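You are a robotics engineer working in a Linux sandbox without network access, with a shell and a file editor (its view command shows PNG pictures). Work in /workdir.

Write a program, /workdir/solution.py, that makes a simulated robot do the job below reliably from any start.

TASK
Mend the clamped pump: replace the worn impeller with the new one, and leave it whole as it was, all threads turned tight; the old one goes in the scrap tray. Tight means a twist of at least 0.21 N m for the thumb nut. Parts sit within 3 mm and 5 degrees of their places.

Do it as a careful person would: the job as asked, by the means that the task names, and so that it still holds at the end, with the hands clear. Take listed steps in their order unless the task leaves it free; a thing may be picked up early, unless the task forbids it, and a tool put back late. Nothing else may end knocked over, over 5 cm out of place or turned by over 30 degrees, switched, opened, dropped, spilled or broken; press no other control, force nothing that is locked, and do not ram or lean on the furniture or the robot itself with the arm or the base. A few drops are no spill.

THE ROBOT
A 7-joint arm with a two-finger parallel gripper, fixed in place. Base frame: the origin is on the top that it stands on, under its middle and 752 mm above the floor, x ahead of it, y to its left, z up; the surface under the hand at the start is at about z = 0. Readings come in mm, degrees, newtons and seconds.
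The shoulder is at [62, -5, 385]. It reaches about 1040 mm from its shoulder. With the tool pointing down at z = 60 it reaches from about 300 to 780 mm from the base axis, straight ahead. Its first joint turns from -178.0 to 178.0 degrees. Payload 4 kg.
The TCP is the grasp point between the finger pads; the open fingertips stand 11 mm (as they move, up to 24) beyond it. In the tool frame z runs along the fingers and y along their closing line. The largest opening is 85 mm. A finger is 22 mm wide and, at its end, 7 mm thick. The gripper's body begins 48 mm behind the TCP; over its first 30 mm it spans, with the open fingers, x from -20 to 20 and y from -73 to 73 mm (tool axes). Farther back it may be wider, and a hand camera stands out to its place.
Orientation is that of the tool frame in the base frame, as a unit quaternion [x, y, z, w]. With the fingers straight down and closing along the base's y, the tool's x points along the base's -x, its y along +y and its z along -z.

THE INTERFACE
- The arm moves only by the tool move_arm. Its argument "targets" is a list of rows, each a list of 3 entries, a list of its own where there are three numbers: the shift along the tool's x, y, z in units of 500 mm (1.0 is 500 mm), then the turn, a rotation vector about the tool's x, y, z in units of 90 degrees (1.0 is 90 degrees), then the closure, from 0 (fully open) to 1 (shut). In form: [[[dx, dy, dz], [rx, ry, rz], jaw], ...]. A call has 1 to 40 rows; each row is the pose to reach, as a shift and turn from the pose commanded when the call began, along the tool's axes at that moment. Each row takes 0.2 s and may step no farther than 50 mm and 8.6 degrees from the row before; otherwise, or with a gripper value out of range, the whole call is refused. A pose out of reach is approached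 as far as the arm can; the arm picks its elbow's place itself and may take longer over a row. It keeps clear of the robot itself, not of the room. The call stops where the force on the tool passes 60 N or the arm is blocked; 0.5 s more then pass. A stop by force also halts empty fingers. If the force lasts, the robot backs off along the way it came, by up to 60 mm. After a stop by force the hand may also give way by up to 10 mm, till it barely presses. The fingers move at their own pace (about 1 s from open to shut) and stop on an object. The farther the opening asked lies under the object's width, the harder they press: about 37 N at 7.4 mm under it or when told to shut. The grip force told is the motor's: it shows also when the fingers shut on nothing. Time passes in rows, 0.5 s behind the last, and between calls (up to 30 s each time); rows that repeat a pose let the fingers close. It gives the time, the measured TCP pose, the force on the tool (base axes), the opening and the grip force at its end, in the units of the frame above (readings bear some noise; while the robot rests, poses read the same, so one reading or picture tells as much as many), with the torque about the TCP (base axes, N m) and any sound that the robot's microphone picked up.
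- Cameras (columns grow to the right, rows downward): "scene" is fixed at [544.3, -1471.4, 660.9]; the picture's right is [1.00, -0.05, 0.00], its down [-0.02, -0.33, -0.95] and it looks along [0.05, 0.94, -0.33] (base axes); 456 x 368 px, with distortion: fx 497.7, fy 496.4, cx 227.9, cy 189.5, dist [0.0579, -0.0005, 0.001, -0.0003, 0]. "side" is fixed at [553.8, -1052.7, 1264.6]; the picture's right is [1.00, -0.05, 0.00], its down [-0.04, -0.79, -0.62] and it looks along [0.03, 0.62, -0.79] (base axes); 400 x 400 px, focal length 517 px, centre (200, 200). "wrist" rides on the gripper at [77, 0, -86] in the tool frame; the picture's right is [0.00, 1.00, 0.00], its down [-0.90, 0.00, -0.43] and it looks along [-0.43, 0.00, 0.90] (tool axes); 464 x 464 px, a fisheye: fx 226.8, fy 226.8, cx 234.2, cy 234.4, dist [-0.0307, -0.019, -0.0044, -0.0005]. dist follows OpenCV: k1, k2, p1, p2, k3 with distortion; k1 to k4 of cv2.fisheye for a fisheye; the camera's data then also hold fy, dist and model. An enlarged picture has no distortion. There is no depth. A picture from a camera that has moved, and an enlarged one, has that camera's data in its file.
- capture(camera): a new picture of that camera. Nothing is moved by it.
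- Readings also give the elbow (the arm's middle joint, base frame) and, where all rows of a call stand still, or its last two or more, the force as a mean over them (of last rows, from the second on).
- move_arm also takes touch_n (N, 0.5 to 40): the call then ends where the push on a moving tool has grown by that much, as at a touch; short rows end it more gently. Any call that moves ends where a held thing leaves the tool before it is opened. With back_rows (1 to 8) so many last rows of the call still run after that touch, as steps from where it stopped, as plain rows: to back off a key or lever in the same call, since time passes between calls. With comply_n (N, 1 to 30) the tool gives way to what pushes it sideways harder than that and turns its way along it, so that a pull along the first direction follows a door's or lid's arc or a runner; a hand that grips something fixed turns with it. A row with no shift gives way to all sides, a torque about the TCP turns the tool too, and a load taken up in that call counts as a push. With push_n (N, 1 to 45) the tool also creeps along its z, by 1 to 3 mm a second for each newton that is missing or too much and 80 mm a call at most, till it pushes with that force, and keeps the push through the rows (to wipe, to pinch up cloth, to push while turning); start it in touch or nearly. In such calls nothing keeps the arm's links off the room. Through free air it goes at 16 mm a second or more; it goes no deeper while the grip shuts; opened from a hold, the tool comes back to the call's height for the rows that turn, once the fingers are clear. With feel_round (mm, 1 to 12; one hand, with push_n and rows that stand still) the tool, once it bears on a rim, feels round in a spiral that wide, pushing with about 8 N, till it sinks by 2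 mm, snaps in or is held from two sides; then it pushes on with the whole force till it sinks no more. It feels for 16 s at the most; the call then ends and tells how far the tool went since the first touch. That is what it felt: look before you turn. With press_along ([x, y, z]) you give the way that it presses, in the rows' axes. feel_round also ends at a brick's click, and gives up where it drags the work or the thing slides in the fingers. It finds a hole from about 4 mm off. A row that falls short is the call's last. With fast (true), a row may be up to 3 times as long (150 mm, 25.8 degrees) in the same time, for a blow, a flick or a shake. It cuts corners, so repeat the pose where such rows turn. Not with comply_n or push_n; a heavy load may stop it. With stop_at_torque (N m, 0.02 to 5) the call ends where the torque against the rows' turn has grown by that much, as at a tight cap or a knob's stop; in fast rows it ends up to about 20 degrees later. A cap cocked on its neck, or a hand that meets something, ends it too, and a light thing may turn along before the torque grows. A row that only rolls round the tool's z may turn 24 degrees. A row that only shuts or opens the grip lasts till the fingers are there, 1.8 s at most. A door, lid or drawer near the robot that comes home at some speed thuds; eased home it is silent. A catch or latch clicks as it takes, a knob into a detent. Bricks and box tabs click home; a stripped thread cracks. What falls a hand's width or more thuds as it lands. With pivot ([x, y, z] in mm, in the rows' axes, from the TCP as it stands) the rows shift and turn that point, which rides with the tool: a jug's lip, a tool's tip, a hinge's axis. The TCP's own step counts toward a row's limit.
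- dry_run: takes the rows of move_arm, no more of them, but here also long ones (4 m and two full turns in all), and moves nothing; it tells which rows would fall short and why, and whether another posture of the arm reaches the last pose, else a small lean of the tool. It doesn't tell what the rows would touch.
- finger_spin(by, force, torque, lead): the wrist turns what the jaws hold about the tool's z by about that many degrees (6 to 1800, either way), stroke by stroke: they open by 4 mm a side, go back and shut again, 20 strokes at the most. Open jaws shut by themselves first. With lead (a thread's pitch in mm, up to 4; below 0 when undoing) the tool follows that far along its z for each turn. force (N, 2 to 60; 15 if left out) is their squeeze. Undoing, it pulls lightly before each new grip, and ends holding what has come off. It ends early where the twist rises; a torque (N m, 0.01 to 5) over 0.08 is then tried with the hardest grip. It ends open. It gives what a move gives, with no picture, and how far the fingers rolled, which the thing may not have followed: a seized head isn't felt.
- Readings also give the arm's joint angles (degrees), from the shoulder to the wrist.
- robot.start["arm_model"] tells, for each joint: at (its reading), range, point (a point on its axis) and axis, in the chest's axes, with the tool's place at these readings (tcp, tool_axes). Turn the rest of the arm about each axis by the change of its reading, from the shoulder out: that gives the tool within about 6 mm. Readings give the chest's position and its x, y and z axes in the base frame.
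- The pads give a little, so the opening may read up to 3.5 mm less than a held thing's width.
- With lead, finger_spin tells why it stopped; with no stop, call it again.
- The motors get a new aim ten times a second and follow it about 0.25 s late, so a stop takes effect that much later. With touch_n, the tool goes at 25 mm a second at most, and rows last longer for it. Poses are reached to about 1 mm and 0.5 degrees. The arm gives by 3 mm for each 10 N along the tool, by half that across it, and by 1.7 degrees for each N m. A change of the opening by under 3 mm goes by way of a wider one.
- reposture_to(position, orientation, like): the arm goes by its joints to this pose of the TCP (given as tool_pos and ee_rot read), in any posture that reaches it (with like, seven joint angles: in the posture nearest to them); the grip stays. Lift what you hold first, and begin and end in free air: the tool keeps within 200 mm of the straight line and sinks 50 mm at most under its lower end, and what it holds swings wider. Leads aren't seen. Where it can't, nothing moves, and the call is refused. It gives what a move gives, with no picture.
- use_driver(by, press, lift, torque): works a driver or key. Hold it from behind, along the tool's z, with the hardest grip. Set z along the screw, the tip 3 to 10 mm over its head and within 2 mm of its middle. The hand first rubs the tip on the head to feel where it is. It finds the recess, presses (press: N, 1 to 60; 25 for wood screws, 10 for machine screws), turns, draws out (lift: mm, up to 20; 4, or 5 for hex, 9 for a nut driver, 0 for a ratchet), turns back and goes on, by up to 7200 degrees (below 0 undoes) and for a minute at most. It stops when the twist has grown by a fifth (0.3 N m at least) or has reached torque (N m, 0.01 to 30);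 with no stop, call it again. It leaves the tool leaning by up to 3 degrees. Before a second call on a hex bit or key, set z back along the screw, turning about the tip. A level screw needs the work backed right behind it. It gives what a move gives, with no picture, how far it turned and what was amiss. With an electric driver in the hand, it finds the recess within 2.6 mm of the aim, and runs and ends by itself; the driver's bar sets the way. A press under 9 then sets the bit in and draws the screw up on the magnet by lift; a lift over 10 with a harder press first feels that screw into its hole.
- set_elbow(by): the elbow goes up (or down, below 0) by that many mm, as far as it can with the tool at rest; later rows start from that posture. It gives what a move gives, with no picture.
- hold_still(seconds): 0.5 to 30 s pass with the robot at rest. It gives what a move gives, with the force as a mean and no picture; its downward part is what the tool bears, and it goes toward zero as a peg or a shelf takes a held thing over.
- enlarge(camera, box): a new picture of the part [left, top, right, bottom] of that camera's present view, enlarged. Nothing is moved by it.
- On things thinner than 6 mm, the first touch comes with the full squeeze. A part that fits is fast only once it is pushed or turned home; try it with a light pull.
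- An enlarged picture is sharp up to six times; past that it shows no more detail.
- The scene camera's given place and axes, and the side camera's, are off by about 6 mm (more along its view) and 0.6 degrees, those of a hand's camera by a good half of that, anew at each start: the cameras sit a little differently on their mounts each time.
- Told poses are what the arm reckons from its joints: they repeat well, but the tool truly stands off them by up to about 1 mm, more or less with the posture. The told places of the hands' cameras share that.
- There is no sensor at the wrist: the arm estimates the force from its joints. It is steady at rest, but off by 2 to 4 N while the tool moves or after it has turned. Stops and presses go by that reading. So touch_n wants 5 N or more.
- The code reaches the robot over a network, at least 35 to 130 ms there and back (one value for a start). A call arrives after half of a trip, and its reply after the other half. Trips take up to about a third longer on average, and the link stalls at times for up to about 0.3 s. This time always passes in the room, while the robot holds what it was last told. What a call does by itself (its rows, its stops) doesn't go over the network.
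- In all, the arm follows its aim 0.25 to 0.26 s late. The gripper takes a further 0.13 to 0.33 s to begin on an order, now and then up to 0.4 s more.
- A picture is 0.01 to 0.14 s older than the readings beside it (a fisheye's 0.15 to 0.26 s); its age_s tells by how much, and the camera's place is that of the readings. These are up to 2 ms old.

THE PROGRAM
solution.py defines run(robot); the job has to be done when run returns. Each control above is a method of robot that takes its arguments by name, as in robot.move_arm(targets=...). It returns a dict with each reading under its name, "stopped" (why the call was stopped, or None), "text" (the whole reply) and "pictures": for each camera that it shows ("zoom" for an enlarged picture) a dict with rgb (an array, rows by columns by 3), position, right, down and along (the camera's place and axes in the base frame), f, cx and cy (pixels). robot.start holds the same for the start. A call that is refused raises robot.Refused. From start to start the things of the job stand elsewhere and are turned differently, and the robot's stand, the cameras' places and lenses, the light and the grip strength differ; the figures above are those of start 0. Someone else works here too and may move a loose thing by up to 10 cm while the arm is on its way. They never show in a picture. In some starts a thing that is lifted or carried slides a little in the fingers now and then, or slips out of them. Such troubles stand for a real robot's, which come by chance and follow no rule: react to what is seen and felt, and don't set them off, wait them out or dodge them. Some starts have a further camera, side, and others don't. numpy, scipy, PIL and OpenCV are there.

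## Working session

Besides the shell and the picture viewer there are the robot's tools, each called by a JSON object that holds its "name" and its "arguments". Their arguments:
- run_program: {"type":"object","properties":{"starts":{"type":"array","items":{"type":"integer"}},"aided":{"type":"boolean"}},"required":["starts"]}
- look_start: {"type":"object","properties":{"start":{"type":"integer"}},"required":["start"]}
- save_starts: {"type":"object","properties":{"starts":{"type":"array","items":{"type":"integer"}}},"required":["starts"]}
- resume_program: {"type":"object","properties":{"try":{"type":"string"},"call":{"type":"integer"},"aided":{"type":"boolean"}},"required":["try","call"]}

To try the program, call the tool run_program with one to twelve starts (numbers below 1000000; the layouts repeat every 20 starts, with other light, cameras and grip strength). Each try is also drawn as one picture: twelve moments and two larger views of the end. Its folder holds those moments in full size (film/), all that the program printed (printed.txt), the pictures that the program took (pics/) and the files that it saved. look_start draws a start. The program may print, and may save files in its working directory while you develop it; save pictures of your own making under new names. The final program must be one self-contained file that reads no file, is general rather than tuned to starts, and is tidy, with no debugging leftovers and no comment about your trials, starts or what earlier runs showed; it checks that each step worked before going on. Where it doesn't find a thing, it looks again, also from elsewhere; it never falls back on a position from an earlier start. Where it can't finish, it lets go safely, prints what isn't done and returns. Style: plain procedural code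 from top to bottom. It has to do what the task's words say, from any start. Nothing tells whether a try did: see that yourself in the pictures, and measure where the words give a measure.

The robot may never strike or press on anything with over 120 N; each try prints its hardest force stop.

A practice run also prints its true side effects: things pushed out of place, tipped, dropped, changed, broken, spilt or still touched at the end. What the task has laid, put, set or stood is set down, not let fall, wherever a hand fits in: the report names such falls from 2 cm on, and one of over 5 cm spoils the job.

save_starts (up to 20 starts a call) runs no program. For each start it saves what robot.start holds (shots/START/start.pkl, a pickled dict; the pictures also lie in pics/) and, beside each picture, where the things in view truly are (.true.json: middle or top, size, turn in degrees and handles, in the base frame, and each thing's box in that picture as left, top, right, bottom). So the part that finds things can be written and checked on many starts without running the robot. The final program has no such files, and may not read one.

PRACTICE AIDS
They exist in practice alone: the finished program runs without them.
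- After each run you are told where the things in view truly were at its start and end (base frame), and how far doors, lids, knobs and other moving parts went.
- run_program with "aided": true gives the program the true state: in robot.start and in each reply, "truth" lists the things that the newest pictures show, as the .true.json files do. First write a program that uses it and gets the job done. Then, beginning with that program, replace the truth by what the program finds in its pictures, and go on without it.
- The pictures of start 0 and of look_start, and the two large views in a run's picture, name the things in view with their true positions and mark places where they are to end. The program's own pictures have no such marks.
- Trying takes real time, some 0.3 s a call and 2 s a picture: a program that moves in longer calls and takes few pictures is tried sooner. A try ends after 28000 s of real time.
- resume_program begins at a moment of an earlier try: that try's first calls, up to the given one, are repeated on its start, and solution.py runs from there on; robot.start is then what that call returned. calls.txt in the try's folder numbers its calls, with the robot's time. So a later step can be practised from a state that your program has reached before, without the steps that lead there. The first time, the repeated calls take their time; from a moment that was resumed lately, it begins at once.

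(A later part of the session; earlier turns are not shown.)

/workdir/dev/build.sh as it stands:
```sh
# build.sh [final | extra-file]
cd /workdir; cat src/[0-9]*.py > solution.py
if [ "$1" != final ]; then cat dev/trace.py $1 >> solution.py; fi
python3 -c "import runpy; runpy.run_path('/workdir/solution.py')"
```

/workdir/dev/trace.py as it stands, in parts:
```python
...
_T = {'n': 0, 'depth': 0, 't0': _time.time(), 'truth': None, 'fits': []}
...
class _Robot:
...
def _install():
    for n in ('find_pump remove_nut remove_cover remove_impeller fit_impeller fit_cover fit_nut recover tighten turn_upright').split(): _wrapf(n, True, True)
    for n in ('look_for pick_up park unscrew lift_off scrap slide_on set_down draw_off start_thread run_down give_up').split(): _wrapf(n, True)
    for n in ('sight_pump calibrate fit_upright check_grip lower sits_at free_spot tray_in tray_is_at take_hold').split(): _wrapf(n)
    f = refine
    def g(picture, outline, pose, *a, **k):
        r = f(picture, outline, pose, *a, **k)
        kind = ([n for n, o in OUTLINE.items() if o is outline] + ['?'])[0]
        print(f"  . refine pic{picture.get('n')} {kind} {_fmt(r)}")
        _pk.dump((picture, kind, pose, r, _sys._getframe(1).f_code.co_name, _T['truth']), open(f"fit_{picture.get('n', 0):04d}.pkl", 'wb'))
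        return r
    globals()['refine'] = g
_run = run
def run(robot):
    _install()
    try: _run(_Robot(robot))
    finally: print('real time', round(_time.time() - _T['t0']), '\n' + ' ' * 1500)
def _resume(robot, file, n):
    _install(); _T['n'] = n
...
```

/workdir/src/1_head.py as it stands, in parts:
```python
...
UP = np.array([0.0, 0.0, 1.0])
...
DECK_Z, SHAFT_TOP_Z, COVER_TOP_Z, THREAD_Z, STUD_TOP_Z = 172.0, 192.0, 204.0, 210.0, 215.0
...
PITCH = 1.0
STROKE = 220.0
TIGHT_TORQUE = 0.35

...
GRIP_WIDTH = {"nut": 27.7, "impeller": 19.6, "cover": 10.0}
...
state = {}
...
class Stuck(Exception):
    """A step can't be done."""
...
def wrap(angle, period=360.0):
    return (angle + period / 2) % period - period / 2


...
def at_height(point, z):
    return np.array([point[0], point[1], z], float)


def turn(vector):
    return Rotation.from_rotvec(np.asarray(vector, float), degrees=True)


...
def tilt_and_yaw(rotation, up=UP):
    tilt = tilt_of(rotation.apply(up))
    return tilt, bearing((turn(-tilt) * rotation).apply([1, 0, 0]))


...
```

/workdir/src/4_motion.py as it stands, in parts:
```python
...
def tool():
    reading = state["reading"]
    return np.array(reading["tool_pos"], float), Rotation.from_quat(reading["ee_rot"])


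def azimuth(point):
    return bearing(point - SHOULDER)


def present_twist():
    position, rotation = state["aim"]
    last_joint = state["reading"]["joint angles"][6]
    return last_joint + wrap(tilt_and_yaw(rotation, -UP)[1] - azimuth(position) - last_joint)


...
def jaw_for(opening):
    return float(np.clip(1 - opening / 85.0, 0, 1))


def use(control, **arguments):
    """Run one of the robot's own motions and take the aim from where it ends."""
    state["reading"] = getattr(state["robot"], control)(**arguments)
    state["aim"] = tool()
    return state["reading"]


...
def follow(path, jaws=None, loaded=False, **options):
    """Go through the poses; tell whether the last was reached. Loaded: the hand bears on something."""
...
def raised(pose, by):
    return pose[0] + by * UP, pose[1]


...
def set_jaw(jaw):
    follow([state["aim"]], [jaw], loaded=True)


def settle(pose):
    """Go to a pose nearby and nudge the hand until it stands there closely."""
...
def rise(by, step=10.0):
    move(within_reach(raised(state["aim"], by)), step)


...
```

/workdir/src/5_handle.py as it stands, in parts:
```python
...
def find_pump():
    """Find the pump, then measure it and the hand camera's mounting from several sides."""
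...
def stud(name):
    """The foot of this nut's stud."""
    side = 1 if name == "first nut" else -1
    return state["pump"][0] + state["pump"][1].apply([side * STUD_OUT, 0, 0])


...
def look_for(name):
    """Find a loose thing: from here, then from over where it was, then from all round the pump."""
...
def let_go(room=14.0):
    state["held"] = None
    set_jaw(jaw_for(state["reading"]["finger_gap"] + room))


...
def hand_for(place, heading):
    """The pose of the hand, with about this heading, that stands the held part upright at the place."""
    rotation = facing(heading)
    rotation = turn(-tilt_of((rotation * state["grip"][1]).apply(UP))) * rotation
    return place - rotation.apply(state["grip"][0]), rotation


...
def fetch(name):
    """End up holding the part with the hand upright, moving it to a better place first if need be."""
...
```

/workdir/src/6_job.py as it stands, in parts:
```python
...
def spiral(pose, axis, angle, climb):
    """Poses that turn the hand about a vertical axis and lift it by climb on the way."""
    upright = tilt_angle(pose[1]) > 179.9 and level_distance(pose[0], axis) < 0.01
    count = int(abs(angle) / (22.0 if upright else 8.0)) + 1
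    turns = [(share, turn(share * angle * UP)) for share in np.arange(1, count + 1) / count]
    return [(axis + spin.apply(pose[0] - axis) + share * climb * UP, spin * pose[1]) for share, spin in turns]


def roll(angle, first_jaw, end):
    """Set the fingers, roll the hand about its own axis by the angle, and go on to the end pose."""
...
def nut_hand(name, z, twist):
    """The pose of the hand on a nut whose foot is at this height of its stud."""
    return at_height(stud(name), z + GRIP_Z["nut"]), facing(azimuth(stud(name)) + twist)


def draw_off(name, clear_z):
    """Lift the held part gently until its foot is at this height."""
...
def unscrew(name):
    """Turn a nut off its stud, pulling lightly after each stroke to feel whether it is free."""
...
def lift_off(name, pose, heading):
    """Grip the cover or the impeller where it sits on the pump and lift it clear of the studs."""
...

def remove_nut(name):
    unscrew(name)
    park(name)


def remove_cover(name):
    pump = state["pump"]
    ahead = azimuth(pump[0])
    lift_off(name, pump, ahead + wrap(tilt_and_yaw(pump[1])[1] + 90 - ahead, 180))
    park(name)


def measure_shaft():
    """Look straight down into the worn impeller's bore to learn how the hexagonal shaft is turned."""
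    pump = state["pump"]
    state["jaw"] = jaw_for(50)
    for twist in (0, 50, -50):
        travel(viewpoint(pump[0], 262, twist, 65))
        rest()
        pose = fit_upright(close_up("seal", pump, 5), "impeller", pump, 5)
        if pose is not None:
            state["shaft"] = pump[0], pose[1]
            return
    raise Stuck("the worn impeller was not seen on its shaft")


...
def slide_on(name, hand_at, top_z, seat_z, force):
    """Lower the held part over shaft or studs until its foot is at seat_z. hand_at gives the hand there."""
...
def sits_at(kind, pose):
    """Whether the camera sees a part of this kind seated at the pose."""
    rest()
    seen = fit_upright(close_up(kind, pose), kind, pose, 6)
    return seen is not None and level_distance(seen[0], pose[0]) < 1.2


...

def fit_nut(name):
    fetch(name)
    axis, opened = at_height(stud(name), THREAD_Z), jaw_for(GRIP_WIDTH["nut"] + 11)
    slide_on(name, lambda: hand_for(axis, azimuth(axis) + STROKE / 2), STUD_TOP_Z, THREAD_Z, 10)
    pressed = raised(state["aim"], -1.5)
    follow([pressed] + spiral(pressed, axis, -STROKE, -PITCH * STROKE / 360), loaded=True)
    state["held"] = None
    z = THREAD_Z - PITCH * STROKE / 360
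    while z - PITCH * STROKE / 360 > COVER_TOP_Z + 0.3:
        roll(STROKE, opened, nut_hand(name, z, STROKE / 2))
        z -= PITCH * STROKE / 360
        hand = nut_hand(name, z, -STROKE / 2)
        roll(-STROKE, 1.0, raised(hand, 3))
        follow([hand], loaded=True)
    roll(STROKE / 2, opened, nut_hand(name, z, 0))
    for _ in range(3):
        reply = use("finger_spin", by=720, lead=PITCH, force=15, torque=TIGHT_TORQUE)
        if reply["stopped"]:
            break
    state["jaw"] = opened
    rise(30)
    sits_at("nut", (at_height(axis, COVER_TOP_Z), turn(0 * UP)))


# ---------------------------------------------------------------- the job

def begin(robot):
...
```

{"name": "resume_program", "arguments": {"try": "009_start1", "call": 219, "aided": true}}

```text
start 1: the program ran to its end; ended at 540 s after 74 calls; force stops 0; side effects: rp nut is still touched; picture: runs/010_start1/film.png
truly, at the start (base frame, mm): new impeller middle [676.0, -303.0, 12.0], turned -18.0 degrees; strainer cover middle [484.0, -180.0, 196.0], turned -45.0 degrees; thumb nut middle [446.0, -142.0, 212.0], turned -45.0 degrees; thumb nut middle [523.0, -219.0, 212.0], turned -45.0 degrees; scrap tray top [283.0, 71.0, 4.0], turned -45.0 degrees; submersible pump middle [533.0, 277.0, 140.0], turned -41.0 degrees
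truly, at the end (base frame, mm): new impeller middle [485.0, -181.0, 184.0], turned 15.0 degrees; strainer cover middle [485.0, -180.0, 196.0], turned -45.0 degrees; thumb nut middle [446.0, -142.0, 212.0], turned -39.0 degrees; thumb nut middle [400.0, -369.0, 8.0], turned -129.0 degrees; worn impeller middle [320.0, 56.0, 16.0], turned -10.0 degrees; scrap tray top [283.0, 71.0, 4.0], turned -45.0 degrees; scrap tray middle [283.0, 71.0, 18.0], turned -45.0 degrees
3 229.9] <d -27.9 t0.1,0.1>) F[0.7 -1.9 -4.9] Tz0.39 g27.9/40 q[-15, 27, 8, 108, -5, 46, -2] ez761 
YAW -8 [(-38.0, [446.0, -142.0, 212.0])]
   #257 move_a1 t=539.4 ([445.8 -142.3 229.9] <d -31.9 t0.3,0.0>) F[1.7 -0.3 -6.4] Tz0.3 g27.9/40 q[-14, 27, 9, 108, -6, 46, -6] ez760 
YAW -12 [(-39.0, [446.0, -142.0, 212.0])]
   #258 move_a1 t=540.3 ([446.2 -142.5 229.9] <d -36.1 t0.5,-0.0>) F[2.4 0.7 -4.2] Tz0.26 g27.6/40 q[-14, 27, 10, 108, -7, 46, -9] ez760 
YAW -16 [(-39.0, [446.0, -142.0, 212.0])]
```

```bash
cd /workdir; cut -c1-230 runs/010_start1/printed.txt | sed 's/ q\[[^]]*\] ez[0-9]*//' | tr '\n' ' ' | sed 's/   #/\n#/g'
```

```text
#220 move_a12 t=495.5 ([445.8 -142.7 230.8] <d 69.5 t-0.1,-0.1>) F[-0.2 -0.2 -0.9] Tz0.11 g38.4/0  
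#221 move_a1 t=496.9 ([446.1 -142.6 230.9] <d 69.4 t-0.2,0.0>) F[-0.3 -1.7 -0.9] Tz0.09 g27.6/40  YAW [(171.0, [446.0, -142.0, 212.0])] 
#222 move_a3 t=498.2 ([446.1 -142.6 230.9] <d 49.4 t0.0,0.0>) F[0.3 -1.2 -1.1] Tz0.14 g27.6/40  YAW 70 [(151.0, [446.0, -142.0, 212.0])] 
#223 move_a3 t=499.6 ([446.1 -142.5 230.8] <d 29.4 t0.0,0.0>) F[1.3 -1.5 -1.4] Tz0.1 g27.6/40  YAW 50 [(131.0, [446.0, -142.0, 212.0])] 
#224 move_a3 t=500.9 ([446.1 -142.5 230.8] <d 9.3 t0.1,0.0>) F[1.4 -1.4 -1.2] Tz0.29 g27.6/40  YAW 30 [(111.0, [446.0, -142.0, 212.0])] 
#225 move_a3 t=502.3 ([446.1 -142.4 230.7] <d -10.7 t0.1,-0.0>) F[1.1 -2.8 -1.9] Tz-0.02 g27.6/40  YAW 10 [(90.0, [446.0, -142.0, 212.0])] 
#226 move_a3 t=503.7 ([446.1 -142.3 230.7] <d -30.6 t0.2,-0.1>) F[1.8 -3.2 -2.0] Tz0.04 g27.6/39  YAW -10 [(71.0, [446.0, -142.0, 212.0])] 
#227 move_a3 t=505.0 ([446.1 -142.3 230.6] <d -50.6 t0.2,-0.1>) F[-0.1 -2.7 -0.9] Tz0.01 g27.6/40  YAW -30 [(50.0, [446.0, -142.0, 212.0])] 
#228 move_a2 t=506.1 ([446.2 -142.2 230.6] <d -58.8 t0.2,-0.1>) F[-0.2 -1.7 -1.8] Tz0.04 g27.6/40  YAW -38 [(42.0, [446.0, -142.0, 212.0])] 
#229 move_a2 t=507.2 ([446.2 -142.2 230.6] <d -66.6 t0.3,-0.2>) F[0.9 2.5 -1.7] Tz0.05 g27.6/40  YAW -46 [(34.0, [446.0, -142.0, 212.0])] 
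#230 move_a2 t=508.3 ([446.2 -142.2 230.5] <d -74.5 t0.3,-0.2>) F[0.2 1.0 -0.3] Tz0.0 g27.6/40  YAW -54 [(27.0, [446.0, -142.0, 212.0])] 
#231 move_a2 t=509.4 ([446.2 -142.2 230.5] <d -82.5 t0.3,-0.1>) F[0.2 -0.3 -2.0] Tz-0.04 g27.6/39  YAW -62 [(19.0, [446.0, -142.0, 212.0])] 
#232 move_a2 t=510.6 ([446.2 -142.2 230.5] <d -90.6 t0.3,-0.2>) F[0.9 0.4 -1.3] Tz0.01 g27.6/39  YAW -70 [(10.0, [446.0, -142.0, 212.0])] 
#233 move_a2 t=511.7 ([446.3 -142.2 230.5] <d -98.5 t0.4,-0.3>) F[-0.4 0.4 -0.6] Tz0.03 g27.6/40  YAW -78 [(3.0, [446.0, -142.0, 212.0])] 
#234 move_a1 t=512.6 ([446.3 -142.2 230.5] <d -102.5 t0.4,-0.3>) F[-0.4 1.9 -0.3] Tz0.05 g27.6/40  YAW -82 [(-1.0, [446.0, -142.0, 212.0])] 
#235 move_a1 t=513.5 ([446.3 -142.2 230.4] <d -106.7 t0.2,-0.3>) F[-0.8 1.1 -0.7] Tz0.0 g27.6/40  YAW -86 [(-6.0, [446.0, -142.0, 212.0])] 
#236 move_a1 t=514.5 ([446.3 -142.2 230.4] <d -110.4 t0.2,-0.3>) F[-0.5 2.1 -0.3] Tz0.03 g27.6/40  YAW -90 [(-9.0, [446.0, -142.0, 212.0])] 
#237 move_a1 t=515.4 ([446.3 -142.2 230.4] <d -114.3 t0.2,-0.3>) F[-1.1 1.7 -1.0] Tz-0.03 g27.6/40  YAW -94 [(-13.0, [446.0, -142.0, 212.0])] 
#238 move_a1 t=516.3 ([446.4 -142.2 230.4] <d -118.5 t0.2,-0.4>) F[-0.5 2.7 -0.4] Tz0.06 g27.6/40  YAW -98 [(-17.0, [446.0, -142.0, 212.0])] 
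#239 move_a1 t=517.6 ([446.2 -143.0 230.3] <d -118.5 t0.2,-0.4>) F[-0.7 -0.3 0.9] Tz-0.07 g39.3/0  
#240 move_a21 t=522.4 ([446.9 -142.8 230.7] <d 31.3 t-0.2,-0.2>) F[0.2 -2.4 -2.6] Tz0.04 g39.3/0  
#241 move_a1 t=523.9 ([446.5 -142.3 230.7] <d 31.3 t-0.2,-0.2>) F[-1.1 -1.3 -2.0] Tz0.04 g27.9/40  
#242 move_a1 t=524.8 ([446.5 -142.4 230.6] <d 27.9 t0.3,-0.3>) F[0.8 -0.6 -3.2] Tz0.34 g27.9/40  YAW 48 [(-21.0, [446.0, -142.0, 212.0])] 
#243 move_a1 t=525.7 ([446.5 -142.4 230.6] <d 24.1 t0.3,-0.3>) F[-0.5 -1.9 -1.8] Tz0.33 g27.9/40  YAW 44 [(-24.0, [446.0, -142.0, 212.0])] 
#244 move_a1 t=526.6 ([446.5 -142.4 230.4] <d 20.0 t0.2,-0.3>) F[0.3 -2.4 -2.0] Tz0.25 g27.9/40  YAW 40 [(-27.0, [446.0, -142.0, 212.0])] 
#245 move_a1 t=528.3 ([446.4 -142.5 230.3] <d 15.5 t0.2,0.0>) F[1.3 -3.6 -2.8] Tz0.08 g27.6/40  YAW 36 [(-28.0, [446.0, -142.0, 212.0])] 
#246 move_a1 t=529.3 ([446.4 -142.5 230.3] <d 12.0 t0.2,0.0>) F[0.7 -3.0 -5.1] Tz0.46 g27.6/40  YAW 32 [(-30.0, [446.0, -142.0, 212.0])] 
#247 move_a1 t=530.2 ([446.5 -142.5 230.3] <d 8.1 t0.2,0.0>) F[0.7 -3.8 -5.4] Tz0.38 g27.6/40  YAW 28 [(-32.0, [446.0, -142.0, 212.0])] 
#248 move_a1 t=531.1 ([446.7 -142.5 230.3] <d 4.2 t0.2,-0.1>) F[1.7 -2.4 -6.5] Tz0.53 g27.6/40  YAW 24 [(-35.0, [446.0, -142.0, 212.0])] 
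#249 move_a1 t=532.0 ([446.6 -142.5 230.2] <d 0.3 t0.2,0.0>) F[1.1 -3.7 -5.9] Tz0.49 g27.6/39  YAW 20 [(-36.0, [446.0, -142.0, 212.0])] 
#250 move_a1 t=532.9 ([446.4 -142.5 229.9] <d -3.8 t0.2,-0.0>) F[1.2 -3.2 -7.2] Tz0.5 g27.9/39  YAW 16 [(-37.0, [446.0, -142.0, 212.0])] 
#251 move_a1 t=533.8 ([446.2 -142.5 229.8] <d -8.1 t0.2,-0.0>) F[1.0 -1.0 -6.9] Tz0.35 g27.9/40  YAW 12 [(-37.0, [446.0, -142.0, 212.0])] 
#252 move_a1 t=534.7 ([446.0 -142.4 229.7] <d -11.8 t0.1,-0.0>) F[1.8 -2.9 -4.9] Tz0.24 g27.6/40  YAW 8 [(-38.0, [446.0, -142.0, 212.0])] 
#253 move_a1 t=535.6 ([446.1 -142.4 229.8] <d -16.4 t0.1,0.1>) F[0.1 -1.5 -6.0] Tz0.26 g27.6/40  YAW 4 [(-38.0, [446.0, -142.0, 212.0])] 
#254 move_a1 t=536.6 ([446.0 -142.4 229.9] <d -20.1 t0.1,0.1>) F[0.9 -2.1 -6.9] Tz0.4 g27.6/40  YAW 0 [(-38.0, [446.0, -142.0, 212.0])] 
#255 move_a1 t=537.5 ([446.0 -142.3 230.0] <d -23.7 t0.1,0.1>) F[0.1 -1.7 -6.5] Tz0.36 g27.6/40  YAW -4 [(-38.0, [446.0, -142.0, 212.0])] 
#256 move_a1 t=538.5 ([445.9 -142.3 229.9] <d -27.9 t0.1,0.1>) F[0.7 -1.9 -4.9] Tz0.39 g27.9/40  YAW -8 [(-38.0, [446.0, -142.0, 212.0])] 
#257 move_a1 t=539.4 ([445.8 -142.3 229.9] <d -31.9 t0.3,0.0>) F[1.7 -0.3 -6.4] Tz0.3 g27.9/40  YAW -12 [(-39.0, [446.0, -142.0, 212.0])] 
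#258 move_a1 t=540.3 ([446.2 -142.5 229.9] <d -36.1 t0.5,-0.0>) F[2.4 0.7 -4.2] Tz0.26 g27.6/40  YAW -16 [(-39.0, [446.0, -142.0, 212.0])]                                                                                                                                                                                                                                        
```

```bash
cd /workdir; python3 - <<'E'
p='src/6_job.py'; s=open(p).read()
i=s.index("def fit_nut(name):"); j=s.index("# ---------------------------------------------------------------- the job")
s=s[:i]+'''def start_thread(name):
    """Set the held nut on its stud and turn it under a light push until a pull no longer lifts it."""
    axis, advance = at_height(stud(name), THREAD_Z), PITCH * STROKE / 360
    for push in (1.5, 2.5, 3.5, 3.5):
        slide_on(name, lambda: hand_for(axis, azimuth(axis) + STROKE / 2), STUD_TOP_Z, THREAD_Z, 10)
        bearing_z, pressed = tool()[0][2], raised(state["aim"], -push)
        follow([pressed] + spiral(pressed, axis, -STROKE, -advance), loaded=True)
        turned = at_height(state["aim"][0], bearing_z - advance), state["aim"][1]
        follow([raised(turned, 4)], loaded=True)
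        if tool()[0][2] - turned[0][2] < 2.4:
            follow([turned], loaded=True)
            let_go(11)
            return THREAD_Z - advance
        draw_off(name, STUD_TOP_Z + 12)
    raise Stuck(f"the {name} does not take its thread")


def resisting_twist(name):
    """The twist that a seated nut stands, read as its drop at the wrist when the fingers let go."""
    position, rotation = nut_hand(name, COVER_TOP_Z, 0)
    roll(-present_twist(), jaw_for(GRIP_WIDTH["nut"] + 11), (position, rotation))
    settle((position, rotation))
    set_jaw(1.0)
    readings = [state["reading"]["wrist_torque"][2]]
    for angle in np.arange(2.5, 21, 2.5):
        follow([(position, turn(-angle * UP) * rotation)], loaded=True)
        readings.append(state["reading"]["wrist_torque"][2])
        if readings[-1] - readings[0] > TIGHT_TORQUE:
            break
    let_go(11)
    return max(readings) - state["reading"]["wrist_torque"][2]


def tighten(name):
    for _ in range(4):
        roll(-present_twist(), jaw_for(GRIP_WIDTH["nut"] + 11), nut_hand(name, COVER_TOP_Z + 0.5, 0))
        use("finger_spin", by=720, lead=PITCH, force=15, torque=TIGHT_TORQUE)
        if resisting_twist(name) > LEAST_TORQUE:
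            return
    raise Stuck(f"the {name} does not get tight")


def fit_nut(name):
    fetch(name)
    z, advance = start_thread(name), PITCH * STROKE / 360
    while z - advance > COVER_TOP_Z + 0.3:
        roll(STROKE, jaw_for(GRIP_WIDTH["nut"] + 11), nut_hand(name, z, STROKE / 2))
        z -= advance
        roll(-STROKE, 1.0, nut_hand(name, z, -STROKE / 2))
    tighten(name)
    rise(30)
    if not sits_at("nut", (at_height(stud(name), COVER_TOP_Z), turn(0 * UP))):
        raise Stuck(f"the {name} is not down on the cover")


'''+s[j:]
i=s.index("def run(robot):")
s=s[:i]+'''def recover(name):
    """Find a part that has left the fingers."""
    state["held"] = None
    set_jaw(jaw_for(50))
    rise(40)
    state["places"][name] = at_height(tool()[0], 0), turn(0 * UP)
    look_for(name)


def run(robot):
    begin(robot)
    find_pump()
    look_for("new impeller")
    look_for("tray")
    for step, name in ((remove_nut, "first nut"), (remove_nut, "second nut"), (remove_cover, "cover"),
                       (remove_impeller, "worn impeller"), (fit_impeller, "new impeller"),
                       (fit_cover, "cover"), (fit_nut, "first nut"), (fit_nut, "second nut")):
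        for _ in range(5):
            try:
                step(name)
                break
            except Slipped:
                recover(name)
    rise(60, 20.0)
'''
s=s.replace('''def remove_nut(name):
    unscrew(name)
''','''def remove_nut(name):
    if name in state["places"]:
        fetch(name)
    else:
        unscrew(name)
''')
s=s.replace('''    lift_off(name, pump, ahead + wrap(tilt_and_yaw(pump[1])[1] + 90 - ahead, 180))
''','''    if name in state["places"]:
        fetch(name)
    else:
        lift_off(name, pump, ahead + wrap(tilt_and_yaw(pump[1])[1] + 90 - ahead, 180))
''')
s=s.replace('''    measure_shaft()
    lift_off(name, state["shaft"], azimuth(state["shaft"][0]))
''','''    if name in state["places"]:
        fetch(name)
    else:
        measure_shaft()
        lift_off(name, state["shaft"], azimuth(state["shaft"][0]))
''')
open(p,'w').write(s)
p='src/1_head.py'; s=open(p).read()
s=s.replace("TIGHT_TORQUE = 0.35","TIGHT_TORQUE, LEAST_TORQUE = 0.32, 0.26")
open(p,'w').write(s)
p='dev/trace.py'; s=open(p).read()
s=s.replace("tray_is_at take_hold","tray_is_at take_hold resisting_twist")
s=s.replace("""    try: _run(_Robot(robot))
    finally: print('real time', round(_time.time() - _T['t0']), '\\n' + ' ' * 1500)""","""    import io, contextlib, traceback
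    with open('log.txt', 'w', buffering=1) as f, contextlib.redirect_stdout(f):
        try: _run(_Robot(robot))
        except Exception: print('CRASH', traceback.format_exc())
    L = open('log.txt').read().split('\\n')
    print('\\n'.join([l[:110] for l in L if l.startswith(('!', '= resis', 'CRASH')) or l[:1] not in ' >='][-8:]))
    print('real time', round(_time.time() - _T['t0']))""")
open(p,'w').write(s)
E
bash dev/build.sh
```

```text
(no output)
```

{"name": "run_program", "arguments": {"starts": [0,2,3,4,5,6,7,8,9,10,11,12], "aided": true}}

```text
start 0: the program ran to its end; ended at 679 s after 281 calls; force stops 0; side effects: none; picture: runs/011_start0/film.png
truly, at the start (base frame, mm): new impeller middle [691.0, -397.0, 12.0], turned 92.0 degrees; strainer cover middle [590.0, -216.0, 196.0], turned -45.0 degrees; thumb nut middle [552.0, -177.0, 212.0], turned -45.0 degrees; thumb nut middle [629.0, -254.0, 212.0], turned -45.0 degrees; scrap tray top [389.0, 35.0, 4.0], turned -45.0 degrees
truly, at the end (base frame, mm): new impeller middle [591.0, -216.0, 184.0], turned 75.0 degrees; strainer cover middle [591.0, -216.0, 196.0], turned -45.0 degrees; thumb nut middle [552.0, -177.0, 212.0], turned -37.0 degrees; thumb nut middle [629.0, -254.0, 212.0], turned -22.0 degrees; worn impeller middle [395.0, 30.0, 16.0], turned -18.0 degrees; scrap tray top [389.0, 35.0, 4.0], turned -45.0 degrees; leaflet middle [973.0, -203.0, 133.0], turned -55.0 degrees
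! park Slipped 
! fit_impeller Slipped 
= resisting_twist (first nut) -> 0.34
= resisting_twist (second nut) -> 0.37
real time 815

start 2: the program ran to its end; ended at 688 s after 296 calls; force stops 0; side effects: none; picture: runs/011_start2/film.png
truly, at the start (base frame, mm): new impeller middle [432.0, -34.0, 12.0], turned -69.0 degrees; strainer cover middle [491.0, 117.0, 196.0], turned -135.0 degrees; thumb nut middle [530.0, 155.0, 212.0], turned -135.0 degrees; thumb nut middle [453.0, 78.0, 212.0], turned -135.0 degrees; scrap tray top [743.0, 318.0, 4.0], turned -135.0 degrees; leaflet middle [512.0, -184.0, 133.0], turned -131.0 degrees
truly, at the end (base frame, mm): new impeller middle [492.0, 117.0, 184.0], turned -136.0 degrees; strainer cover middle [492.0, 117.0, 196.0], turned -135.0 degrees; thumb nut middle [530.0, 155.0, 212.0], turned -139.0 degrees; thumb nut middle [453.0, 78.0, 212.0], turned -130.0 degrees; worn impeller middle [713.0, 310.0, 16.0], turned -125.0 degrees; scrap tray top [743.0, 318.0, 4.0], turned -135.0 degrees; scrap tray middle [743.0, 318.0, 18.0], turned -135.0 degrees; leaflet middle [512.0, -184.0, 133.0], turned -131.0 degrees
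= resisting_twist (first nut) -> 0.31
= resisting_twist (second nut) -> 0.52
real time 845

start 3: the program ran to its end; ended at 790 s after 323 calls; force stops 0; side effects: none; picture: runs/011_start3/film.png
truly, at the start (base frame, mm): new impeller middle [237.0, -763.0, 12.0], turned -156.0 degrees; strainer cover middle [265.0, -570.0, 196.0], turned -90.0 degrees; thumb nut middle [265.0, -516.0, 212.0], turned -90.0 degrees; thumb nut middle [265.0, -624.0, 212.0], turned -90.0 degrees; scrap tray top [300.0, -250.0, 4.0], turned -90.0 degrees
truly, at the end (base frame, mm): new impeller middle [265.0, -570.0, 184.0], turned -150.0 degrees; strainer cover middle [265.0, -570.0, 196.0], turned -90.0 degrees; thumb nut middle [265.0, -516.0, 212.0], turned -78.0 degrees; thumb nut middle [265.0, -624.0, 212.0], turned -76.0 degrees; worn impeller middle [300.0, -252.0, 16.0], turned -66.0 degrees; scrap tray top [300.0, -250.0, 4.0], turned -90.0 degrees; scrap tray middle [300.0, -250.0, 18.0], turned -90.0 degrees
= resisting_twist (first nut) -> 0.30
= resisting_twist (second nut) -> 0.24
= resisting_twist (second nut) -> 0.35
real time 963

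start 4: the program ran to its end; ended at 721 s after 309 calls; force stops 0; side effects: none; picture: runs/011_start4/film.png
truly, at the start (base frame, mm): new impeller middle [697.0, -375.0, 12.0], turned 171.0 degrees; strainer cover middle [590.0, -216.0, 196.0], turned -45.0 degrees; thumb nut middle [552.0, -177.0, 212.0], turned -45.0 degrees; thumb nut middle [629.0, -254.0, 212.0], turned -45.0 degrees; scrap tray top [389.0, 35.0, 4.0], turned -45.0 degrees; submersible pump middle [639.0, 242.0, 140.0], turned -41.0 degrees; submersible pump middle [563.0, 339.0, 140.0], turned -51.0 degrees; scrap tray middle [389.0, 35.0, 18.0], turned -45.0 degrees
truly, at the end (base frame, mm): new impeller middle [591.0, -216.0, 184.0], turned -165.0 degrees; strainer cover middle [591.0, -216.0, 196.0], turned -45.0 degrees; thumb nut middle [552.0, -177.0, 212.0], turned -31.0 degrees; thumb nut middle [629.0, -254.0, 212.0], turned -36.0 degrees; worn impeller middle [394.0, 32.0, 16.0], turned -17.0 degrees; scrap tray top [389.0, 35.0, 4.0], turned -45.0 degrees; leaflet middle [991.0, -173.0, 133.0], turned -30.0 degrees
= resisting_twist (first nut) -> 0.29
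= resisting_twist (second nut) -> 0.26
= resisting_twist (second nut) -> 0.35
real time 875

start 5: the program ran to its end; ended at 717 s after 316 calls; force stops 0; side effects: none; picture: runs/011_start5/film.png
truly, at the start (base frame, mm): new impeller middle [458.0, 626.0, 12.0], turned -4.0 degrees; strainer cover middle [286.0, 520.0, 196.0], turned 45.0 degrees; thumb nut middle [248.0, 482.0, 212.0], turned 45.0 degrees; thumb nut middle [324.0, 558.0, 212.0], turned 45.0 degrees; scrap tray top [228.0, 385.0, 4.0], turned 147.0 degrees; submersible pump middle [-171.0, 568.0, 140.0], turned 49.0 degrees; submersible pump middle [-268.0, 492.0, 140.0], turned 39.0 degrees
truly, at the end (base frame, mm): new impeller middle [286.0, 520.0, 184.0], turned -15.0 degrees; strainer cover middle [286.0, 520.0, 196.0], turned 45.0 degrees; thumb nut middle [248.0, 482.0, 212.0], turned 49.0 degrees; thumb nut middle [324.0, 558.0, 212.0], turned 58.0 degrees; worn impeller middle [243.0, 354.0, 16.0], turned 42.0 degrees; scrap tray top [228.0, 385.0, 4.0], turned 147.0 degrees; scrap tray middle [228.0, 385.0, 18.0], turned 147.0 degrees; leaflet middle [334.0, 884.0, 133.0], turned 53.0 degrees
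! slide_on Slipped 
! fit_cover Slipped 
= resisting_twist (first nut) -> 0.31
= resisting_twist (second nut) -> 0.39
real time 888

start 6: the program ran to its end; ended at 784 s after 367 calls; force stops 0; side effects: none; picture: runs/011_start6/film.png
truly, at the start (base frame, mm): new impeller middle [642.0, -247.0, 12.0], turned 30.0 degrees; strainer cover middle [484.0, -180.0, 196.0], turned -45.0 degrees; thumb nut middle [446.0, -142.0, 212.0], turned -45.0 degrees; thumb nut middle [523.0, -219.0, 212.0], turned -45.0 degrees; scrap tray top [283.0, 71.0, 4.0], turned -45.0 degrees
truly, at the end (base frame, mm): new impeller middle [484.0, -180.0, 184.0], turned -164.0 degrees; strainer cover middle [485.0, -181.0, 196.0], turned -45.0 degrees; thumb nut middle [446.0, -142.0, 212.0], turned 146.0 degrees; thumb nut middle [523.0, -219.0, 212.0], turned 60.0 degrees; worn impeller middle [323.0, 53.0, 16.0], turned -11.0 degrees; scrap tray top [283.0, 71.0, 4.0], turned -45.0 degrees; leaflet middle [898.0, -210.0, 133.0], turned -57.0 degrees
! remove_nut Slipped 
! slide_on Slipped 
! fit_impeller Slipped 
! slide_on Slipped 
! fit_impeller Slipped 
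= resisting_twist (first nut) -> 0.19
= resisting_twist (first nut) -> 0.43
= resisting_twist (second nut) -> 0.39
real time 950

start 7: the program ran to its end; ended at 718 s after 302 calls; force stops 0; side effects: none; picture: runs/011_start7/film.png
truly, at the start (base frame, mm): new impeller middle [624.0, 282.0, 12.0], turned -107.0 degrees; strainer cover middle [470.0, 265.0, 196.0], turned 0.0 degrees; thumb nut middle [416.0, 265.0, 212.0], turned 0.0 degrees; thumb nut middle [524.0, 265.0, 212.0], turned 0.0 degrees; scrap tray top [150.0, 300.0, 4.0], turned 0.0 degrees
truly, at the end (base frame, mm): new impeller middle [470.0, 265.0, 184.0], turned -120.0 degrees; strainer cover middle [470.0, 266.0, 196.0], turned 0.0 degrees; thumb nut middle [416.0, 265.0, 212.0], turned 16.0 degrees; thumb nut middle [524.0, 265.0, 212.0], turned 12.0 degrees; worn impeller middle [149.0, 301.0, 16.0], turned 40.0 degrees; scrap tray top [150.0, 300.0, 4.0], turned 0.0 degrees; leaflet middle [767.0, 503.0, 133.0], turned -4.0 degrees
= resisting_twist (first nut) -> 0.24
= resisting_twist (first nut) -> 0.42
= resisting_twist (second nut) -> 0.23
= resisting_twist (second nut) -> 0.31
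real time 909

start 8: the program ran to its end; ended at 724 s after 296 calls; force stops 0; side effects: none; picture: runs/011_start8/film.png
truly, at the start (base frame, mm): new impeller middle [692.0, 277.0, 12.0], turned 51.0 degrees; strainer cover middle [470.0, 265.0, 196.0], turned 0.0 degrees; thumb nut middle [416.0, 265.0, 212.0], turned 0.0 degrees; thumb nut middle [524.0, 265.0, 212.0], turned 0.0 degrees; scrap tray top [150.0, 300.0, 4.0], turned 0.0 degrees
truly, at the end (base frame, mm): new impeller middle [470.0, 265.0, 184.0], turned 60.0 degrees; strainer cover middle [470.0, 266.0, 196.0], turned 0.0 degrees; thumb nut middle [416.0, 265.0, 212.0], turned 16.0 degrees; thumb nut middle [524.0, 265.0, 212.0], turned 19.0 degrees; scrap tray top [150.0, 300.0, 4.0], turned 0.0 degrees
= resisting_twist (first nut) -> 0.36
= resisting_twist (second nut) -> 0.34
real time 920

start 9: the program ran to its end; ended at 687 s after 302 calls; force stops 0; side effects: none; picture: runs/011_start9/film.png
truly, at the start (base frame, mm): new impeller middle [600.0, 222.0, 12.0], turned -12.0 degrees; strainer cover middle [470.0, 215.0, 196.0], turned 0.0 degrees; thumb nut middle [416.0, 215.0, 212.0], turned 0.0 degrees; thumb nut middle [524.0, 215.0, 212.0], turned 0.0 degrees; scrap tray top [150.0, 250.0, 4.0], turned 0.0 degrees
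truly, at the end (base frame, mm): new impeller middle [470.0, 215.0, 184.0], turned 0.0 degrees; strainer cover middle [471.0, 215.0, 196.0], turned 0.0 degrees; thumb nut middle [416.0, 215.0, 212.0], turned 12.0 degrees; thumb nut middle [524.0, 215.0, 212.0], turned 14.0 degrees; worn impeller middle [179.0, 270.0, 16.0], turned 39.0 degrees; scrap tray top [150.0, 250.0, 4.0], turned 0.0 degrees; leaflet middle [802.0, 415.0, 133.0], turned -3.0 degrees
= resisting_twist (first nut) -> 0.38
= resisting_twist (second nut) -> 0.20
= resisting_twist (second nut) -> 0.34
real time 859

start 10: the program ran to its end; ended at 673 s after 284 calls; force stops 0; side effects: none; picture: runs/011_start10/film.png
truly, at the start (base frame, mm): new impeller middle [325.0, 287.0, 12.0], turned 137.0 degrees; strainer cover middle [265.0, 430.0, 196.0], turned -90.0 degrees; thumb nut middle [265.0, 484.0, 212.0], turned -90.0 degrees; thumb nut middle [265.0, 376.0, 212.0], turned -90.0 degrees; scrap tray top [300.0, 750.0, 4.0], turned -90.0 degrees
truly, at the end (base frame, mm): new impeller middle [265.0, 430.0, 184.0], turned 150.0 degrees; strainer cover middle [264.0, 431.0, 196.0], turned -90.0 degrees; thumb nut middle [265.0, 484.0, 212.0], turned -73.0 degrees; thumb nut middle [265.0, 376.0, 212.0], turned -75.0 degrees; worn impeller middle [284.0, 720.0, 16.0], turned -87.0 degrees; scrap tray top [300.0, 750.0, 4.0], turned -90.0 degrees; scrap tray middle [300.0, 750.0, 18.0], turned -90.0 degrees
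= resisting_twist (first nut) -> 0.39
= resisting_twist (second nut) -> 0.46
real time 838

start 11: the program ran to its end; ended at 206 s after 95 calls; force stops 0; side effects: none; picture: runs/011_start11/film.png
truly, at the start (base frame, mm): new impeller middle [0.0, -421.0, 12.0], turned -98.0 degrees; strainer cover middle [117.0, -491.0, 196.0], turned 135.0 degrees; thumb nut middle [155.0, -530.0, 212.0], turned 135.0 degrees; thumb nut middle [79.0, -453.0, 212.0], turned 135.0 degrees; scrap tray top [318.0, -742.0, 4.0], turned 135.0 degrees; leaflet middle [-231.0, -426.0, 133.0], turned 134.0 degrees
truly, at the end (base frame, mm): new impeller middle [0.0, -421.0, 12.0], turned -98.0 degrees; strainer cover middle [117.0, -491.0, 196.0], turned 135.0 degrees; thumb nut middle [155.0, -530.0, 212.0], turned 135.0 degrees; thumb nut middle [105.0, -476.0, 212.0], turned -179.0 degrees; scrap tray top [318.0, -742.0, 4.0], turned 135.0 degrees
! remove_nut Slipped 
! look_for Stuck the first nut was not found
! recover Stuck the first nut was not found
CRASH Traceback (most recent call last):
<run_path>.Slipped
During handling of the above exception, another exception occurred:
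Traceback (most recent call last):
<run_path>.Stuck: the first nut was not found
real time 273

start 12: the program ran to its end; ended at 634 s after 273 calls; force stops 0; side effects: none; picture: runs/011_start12/film.png
truly, at the start (base frame, mm): new impeller middle [662.0, 215.0, 12.0], turned 156.0 degrees; strainer cover middle [520.0, 165.0, 196.0], turned 0.0 degrees; thumb nut middle [466.0, 165.0, 212.0], turned 0.0 degrees; thumb nut middle [574.0, 165.0, 212.0], turned 0.0 degrees; scrap tray top [200.0, 200.0, 4.0], turned 0.0 degrees
truly, at the end (base frame, mm): new impeller middle [520.0, 165.0, 184.0], turned -120.0 degrees; strainer cover middle [520.0, 165.0, 196.0], turned 0.0 degrees; thumb nut middle [466.0, 165.0, 212.0], turned 13.0 degrees; thumb nut middle [659.0, 21.0, 8.0], turned -78.0 degrees; worn impeller middle [231.0, 213.0, 16.0], turned 32.0 degrees; scrap tray top [200.0, 200.0, 4.0], turned 0.0 degrees; scrap tray middle [200.0, 200.0, 18.0], turned 0.0 degrees; leaflet middle [768.0, 393.0, 133.0], turned 3.0 degrees
= resisting_twist (first nut) -> 0.11
= resisting_twist (first nut) -> 0.23
= resisting_twist (first nut) -> 0.26
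= resisting_twist (first nut) -> 0.22
! tighten Stuck the first nut does not get tight
! fit_nut Stuck the first nut does not get tight
CRASH Traceback (most recent call last):
<run_path>.Stuck: the first nut does not get tight
real time 763
```

```bash
cd /workdir; sed -n '/> start_thread/,$p' runs/011_start12/log.txt | sed 's/ q\[[^]]*\] ez[0-9]*//' | cut -c1-220 | head -110
```

```text
> start_thread (first nut) #201 t=400.1 real=484
> slide_on list5 #201 t=400.1 real=484
   #202 move_a27 t=406.0 ([466.0 163.5 267.3] <d 131.8 t0.0,-0.3>) F[0.9 1.5 0.5] Tz0.35 g28.1/45 
   #203 move_a1 t=406.8 ([466.7 163.8 251.5] <d 131.8 t0.0,-0.3>) F[0.4 1.7 0.3] Tz0.35 g28.1/44 
   #204 move_a1 t=407.5 ([466.7 163.6 251.8] <d 131.8 t0.0,-0.3>) F[0.4 1.9 0.2] Tz0.32 g28.1/45 
  . refine pic205 nut (([466.1 163.8 224.1] <u -1.5 t0.5,0.1>) 0.84)
= check_grip () -> True
= grip ([0.6 -0.4 27.7] <d 133.3 t-0.0,0.6>) part ([466.1 163.8 224.1] <u -1.5 t0.5,0.1>) [('thumb nut', [466.0, 164.0, 233.0], 46.0, 0), ('thumb nut', [659.0, 21.0, 8.0], -78.0, 0)]
   #206 move_a1 t=408.3 ([467.5 163.4 246.7] <d 132.2 t-0.5,-0.5>) F[1.3 2.0 0.4] Tz0.37 g28.1/44 
   #207 move_a1 t=409.1 ([467.1 163.8 246.9] <d 132.1 t-0.3,-0.4>) F[1.0 2.0 0.7] Tz0.35 g28.1/46 
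   #208 move_a5 t=410.9 ([467.0 163.9 237.4] <d 132.1 t-0.3,-0.4>) F[0.3 0.3 1.1] Tz-0.08 g28.1/45 stopped in row 5: touch
= lower (([466.8 164.1 237.7] <d 132.0 t-0.4,-0.3>) 10) -> -0.31
   #209 move_a29 t=417.2 ([466.3 165.6 236.9] <d -88.1 t0.4,0.1>) F[-1.7 0.9 2.7] Tz-0.12 g28.1/44 
   #210 move_a1 t=417.9 ([466.3 165.6 236.9] <d -88.1 t0.4,0.1>) F[1.7 2.5 -9.4] Tz-0.14 g28.1/45 
   #211 move_a1 t=418.7 ([466.3 165.6 236.9] <d -88.1 t0.4,0.1>) F[-0.5 1.7 -1.1] Tz-0.15 g28.1/45 
   #212 move_a1 t=419.8 ([465.7 164.7 236.6] <d -88.1 t0.4,0.1>) F[-2.0 -0.5 -1.3] Tz-0.1 g38.9/0 
= start_thread  -> 209.39
   #213 move_a12 t=423.9 ([466.4 164.4 236.3] <d 131.9 t-0.2,-0.1>) F[-0.4 0.3 -0.2] Tz-0.04 g38.9/0 
   #214 move_a12 t=428.1 ([466.0 165.4 236.0] <d -88.2 t0.1,-0.1>) F[-1.7 0.8 -0.4] Tz-0.04 g27.6/45 
   #215 move_a12 t=432.4 ([466.3 163.6 235.9] <d 131.8 t0.1,-0.0>) F[-0.1 -0.6 -1.5] Tz0.06 g38.4/0 
   #216 move_a12 t=436.8 ([466.1 165.7 235.7] <d -88.2 t0.0,-0.2>) F[-4.4 1.6 0.7] Tz-0.28 g27.6/45 
   #217 move_a12 t=441.0 ([466.6 164.1 235.1] <d 132.2 t-0.2,0.2>) F[-0.4 0.3 -1.1] Tz-0.11 g38.4/0 
   #218 move_a12 t=445.4 ([466.2 165.4 234.6] <d -88.1 t0.1,-0.1>) F[-2.4 0.7 -1.8] Tz-0.12 g27.6/45 
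   #219 move_a12 t=449.3 ([466.0 163.9 234.4] <d 131.8 t-0.3,-0.0>) F[-1.2 0.0 -0.5] Tz-0.05 g38.9/0 
   #220 move_a12 t=453.4 ([466.2 165.5 234.1] <d -88.4 t0.1,-0.1>) F[-2.8 1.6 1.3] Tz-0.26 g27.6/44 
   #221 move_a12 t=457.8 ([467.0 164.2 233.9] <d 131.8 t-0.0,-0.1>) F[0.2 0.0 -0.5] Tz-0.05 g38.4/0 
   #222 move_a12 t=462.0 ([466.1 164.8 233.7] <d -88.2 t0.3,-0.3>) F[0.1 -0.2 0.9] Tz-0.18 g27.6/45 
   #223 move_a12 t=466.1 ([466.6 164.0 232.9] <d 131.8 t-0.0,-0.1>) F[-0.4 -0.8 -1.0] Tz0.06 g38.4/0 
   #224 move_a12 t=470.4 ([466.1 165.5 232.6] <d -88.1 t0.4,-0.2>) F[0.3 -0.8 -0.3] Tz-0.14 g27.6/45 
   #225 move_a12 t=474.4 ([466.1 163.9 232.6] <d 132.2 t-0.0,-0.1>) F[-0.4 0.0 0.1] Tz-0.15 g38.4/0 
   #226 move_a12 t=478.6 ([466.0 165.1 232.4] <d -88.2 t0.4,-0.2>) F[0.5 1.3 -1.2] Tz-0.18 g27.6/45 
   #227 move_a12 t=482.5 ([466.3 164.2 232.3] <d 131.8 t0.2,0.1>) F[-0.9 0.4 -1.2] Tz-0.02 g38.4/0 
   #228 move_a12 t=486.7 ([466.1 165.3 232.2] <d -88.1 t-0.1,-0.2>) F[-0.7 1.0 1.4] Tz-0.17 g27.6/46 
> tighten (first nut) #228 t=486.7 real=592
   #229 move_a7 t=489.4 ([466.2 164.6 231.2] <d 22.3 t-0.1,0.1>) F[0.0 -1.8 -1.2] Tz-0.15 g38.4/0 
   #230 finger0 t=554.6 ([467.1 164.7 229.4] <d -63.6 t0.3,0.2>) F[-1.1 0.3 -1.1] Tz-0.13 g41.2/0 fingers rolled: 446.0 | strokes: 8
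   #231 move_a6 t=556.6 ([466.3 164.2 231.1] <d 22.1 t-0.2,0.3>) F[-1.7 -0.2 -2.5] Tz-0.09 g38.4/0 
   #232 move_a1 t=557.3 ([466.4 164.1 231.0] <d 22.0 t-0.2,0.3>) F[-1.7 -0.3 -2.3] Tz-0.12 g38.4/0 
   #233 move_a1 t=558.7 ([466.0 164.3 231.0] <d 21.9 t-0.3,-0.1>) F[-2.5 0.4 -2.3] Tz-0.35 g28.1/45 
   #234 move_a1 t=559.4 ([465.9 164.3 230.9] <d 20.0 t0.1,-0.3>) F[-1.5 0.2 -2.3] Tz0.02 g27.6/45 
   #235 move_a1 t=560.5 ([466.0 164.3 230.9] <d 19.3 t0.1,-0.3>) F[-1.3 -0.2 -1.9] Tz-0.09 g38.4/0 
= resisting_twist (first nut) -> 0.11
   #236 move_a3 t=561.7 ([465.9 164.4 231.0] <d 22.1 t0.2,-0.3>) F[-0.6 0.3 -1.6] Tz-0.1 g38.4/0 
   #237 finger0 t=575.5 ([465.6 164.5 231.7] <d -9.5 t0.2,-0.4>) F[0.4 -1.2 -1.3] Tz-0.2 g41.6/0 fingers rolled: 23.0 | strokes: 2 | stopped: the twist at the wrist rose to the torque asked for
   #238 move_a4 t=576.9 ([465.6 163.8 231.0] <d 22.0 t0.2,-0.2>) F[-1.6 -0.7 -1.5] Tz-0.2 g38.9/0 
   #239 move_a1 t=577.6 ([466.2 163.6 231.1] <d 21.9 t-0.2,0.1>) F[-1.6 -1.2 -1.4] Tz-0.16 g38.9/0 
   #240 move_a1 t=578.3 ([466.9 164.5 230.9] <d 21.9 t-0.2,0.1>) F[-1.8 -1.1 -1.8] Tz-0.18 g38.9/0 
   #241 move_a1 t=579.1 ([466.8 164.5 230.9] <d 22.0 t-0.2,0.1>) F[-1.6 -1.1 -1.8] Tz-0.16 g38.9/0 
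   #242 move_a1 t=579.8 ([466.1 164.0 230.5] <d 22.0 t0.2,-0.2>) F[-1.2 -1.1 -1.6] Tz-0.17 g38.9/0 
   #243 move_a1 t=581.1 ([466.0 164.0 230.7] <d 22.0 t0.2,-0.2>) F[-1.3 -1.1 -1.8] Tz-0.28 g28.1/44 
   #244 move_a1 t=581.9 ([466.3 164.2 230.6] <d 19.7 t0.1,0.1>) F[-1.3 -1.1 -1.6] Tz-0.25 g27.6/44 
   #245 move_a1 t=582.6 ([466.5 164.2 230.6] <d 17.2 t0.2,0.1>) F[-0.6 -1.4 -1.6] Tz-0.15 g27.6/45 
   #246 move_a1 t=584.1 ([466.2 164.1 230.5] <d 14.7 t0.2,0.4>) F[-0.6 -0.1 -1.0] Tz0.05 g27.6/45 
   #247 move_a1 t=586.2 ([466.1 164.3 231.5] <d 14.7 t0.2,0.4>) F[-0.8 -1.2 -0.7] Tz-0.18 g38.4/0 
= resisting_twist (first nut) -> 0.23
   #248 move_a3 t=587.4 ([465.8 164.5 231.5] <d 21.9 t0.2,0.4>) F[0.0 -1.9 1.0] Tz-0.31 g38.4/0 
   #249 finger0 t=599.6 ([465.6 164.2 231.4] <d 12.9 t-0.0,0.3>) F[-1.8 -1.8 -1.2] Tz-0.23 g41.6/0 fingers rolled: 1.0 | strokes: 2 | stopped: the twist at the wrist rose to the torque asked for
   #250 move_a3 t=600.7 ([466.5 163.9 231.7] <d 21.9 t-0.2,0.3>) F[-2.6 -1.1 -1.0] Tz-0.15 g38.4/0 
   #251 move_a1 t=601.5 ([466.2 163.9 230.4] <d 21.9 t0.3,0.1>) F[-2.4 -1.5 -1.0] Tz-0.19 g38.4/0 
   #252 move_a1 t=602.8 ([466.1 164.3 230.8] <d 21.8 t0.2,-0.3>) F[-3.3 -0.4 0.4] Tz-0.07 g28.1/45 
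   #253 move_a1 t=603.5 ([466.0 164.3 230.6] <d 19.8 t0.2,-0.2>) F[-2.7 -0.5 -0.3] Tz-0.16 g27.6/44 
   #254 move_a1 t=604.3 ([466.3 164.4 230.6] <d 17.1 t0.1,0.0>) F[-0.9 -1.3 -0.4] Tz-0.18 g27.6/45 
   #255 move_a1 t=605.0 ([466.3 164.4 230.4] <d 14.9 t0.1,-0.2>) F[-0.8 -1.3 -1.1] Tz-0.08 g27.6/45 
   #256 move_a1 t=606.5 ([466.3 164.3 230.4] <d 12.1 t0.4,-0.1>) F[-0.1 -0.8 -3.7] Tz-0.06 g27.6/44 
   #257 move_a1 t=607.4 ([466.5 164.4 230.4] <d 10.0 t0.1,-0.2>) F[-0.6 -0.8 -3.0] Tz0.07 g27.6/45 
   #258 move_a1 t=608.1 ([466.6 164.4 230.3] <d 7.6 t0.1,-0.2>) F[0.3 -0.6 -4.9] Tz0.08 g28.1/45 
   #259 move_a1 t=608.8 ([466.5 164.4 230.2] <d 4.9 t0.2,-0.2>) F[-0.4 -0.2 -5.2] Tz0.13 g28.1/44 
   #260 move_a1 t=609.6 ([466.3 164.4 229.8] <d 2.2 t0.1,-0.2>) F[-0.9 -0.9 -4.8] Tz0.15 g28.1/44 
   #261 move_a1 t=611.5 ([466.2 164.3 230.8] <d 1.7 t0.1,-0.2>) F[-0.5 -0.6 -1.1] Tz-0.11 g39.1/0 
= resisting_twist (first nut) -> 0.26
   #262 move_a3 t=612.6 ([466.4 164.2 231.3] <d 21.8 t0.1,0.0>) F[-1.1 -1.2 -1.1] Tz-0.23 g39.1/0 
   #263 finger0 t=625.0 ([465.9 164.2 231.1] <d 10.2 t-0.0,0.1>) F[-0.5 0.3 -1.7] Tz-0.21 g41.6/0 fingers rolled: 1.0 | strokes: 2 | stopped: the twist at the wrist rose to the torque asked for
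   #264 move_a3 t=626.2 ([466.9 164.1 231.2] <d 21.9 t0.0,0.0>) F[-1.1 -1.4 -1.7] Tz-0.13 g38.4/0 
   #265 move_a1 t=626.9 ([466.8 164.1 231.2] <d 21.9 t-0.1,-0.0>) F[-1.2 -1.1 -1.5] Tz-0.15 g38.4/0 
   #266 move_a1 t=627.7 ([466.1 164.6 231.2] <d 21.9 t-0.1,-0.0>) F[-0.8 -1.6 -1.6] Tz-0.15 g38.4/0 
   #267 move_a1 t=628.4 ([466.2 164.5 231.3] <d 21.9 t-0.1,-0.0>) F[-0.9 -1.8 -1.8] Tz-0.12 g38.4/0 
   #268 move_a1 t=629.1 ([466.0 163.6 230.7] <d 21.9 t0.0,0.0>) F[-1.3 -2.0 -1.5] Tz-0.1 g38.4/0 
   #269 move_a1 t=629.9 ([466.5 164.5 230.7] <d 21.9 t-0.1,-0.0>) F[-0.8 -2.1 -1.8] Tz-0.07 g38.4/0 
   #270 move_a1 t=630.6 ([466.4 164.5 230.5] <d 21.9 t-0.1,-0.0>) F[-0.9 -2.2 -1.7] Tz-0.08 g38.4/0 
   #271 move_a1 t=632.0 ([466.4 164.4 230.6] <d 21.9 t-0.1,-0.0>) F[-1.1 -2.6 -1.5] Tz-0.29 g28.1/45 
   #272 move_a1 t=632.7 ([466.4 164.4 230.5] <d 20.1 t-0.1,-0.0>) F[-0.5 -2.1 -1.6] Tz0.09 g28.1/45 
   #273 move_a1 t=634.0 ([466.3 164.2 231.0] <d 19.7 t-0.1,-0.0>) F[-1.4 -1.8 -1.6] Tz-0.13 g39.1/0 
= resisting_twist (first nut) -> 0.22
! tighten Stuck the first nut does not get tight
! fit_nut Stuck the first nut does not get tight
CRASH Traceback (most recent call last):
  File "solution.py", line 1354, in run
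    try: _run(_Robot(robot))
         ~~~~^^^^^^^^^^^^^^^
  File "solution.py", line 1284, in run
    step(name)
    ~~~~^^^^^^
  File "solution.py", line 1311, in g
    try: r = f(*a, **k)
             ~^^^^^^^^^
  File "solution.py", line 1246, in fit_nut
    tighten(name)
    ~~~~~~~^^^^^^
  File "solution.py", line 1311, in g
    try: r = f(*a, **k)
             ~^^^^^^^^^
  File "solution.py", line 1236, in tighten
    raise Stuck(f"the {name} does not get tight")
<run_path>.Stuck: the first nut does not get tight
```

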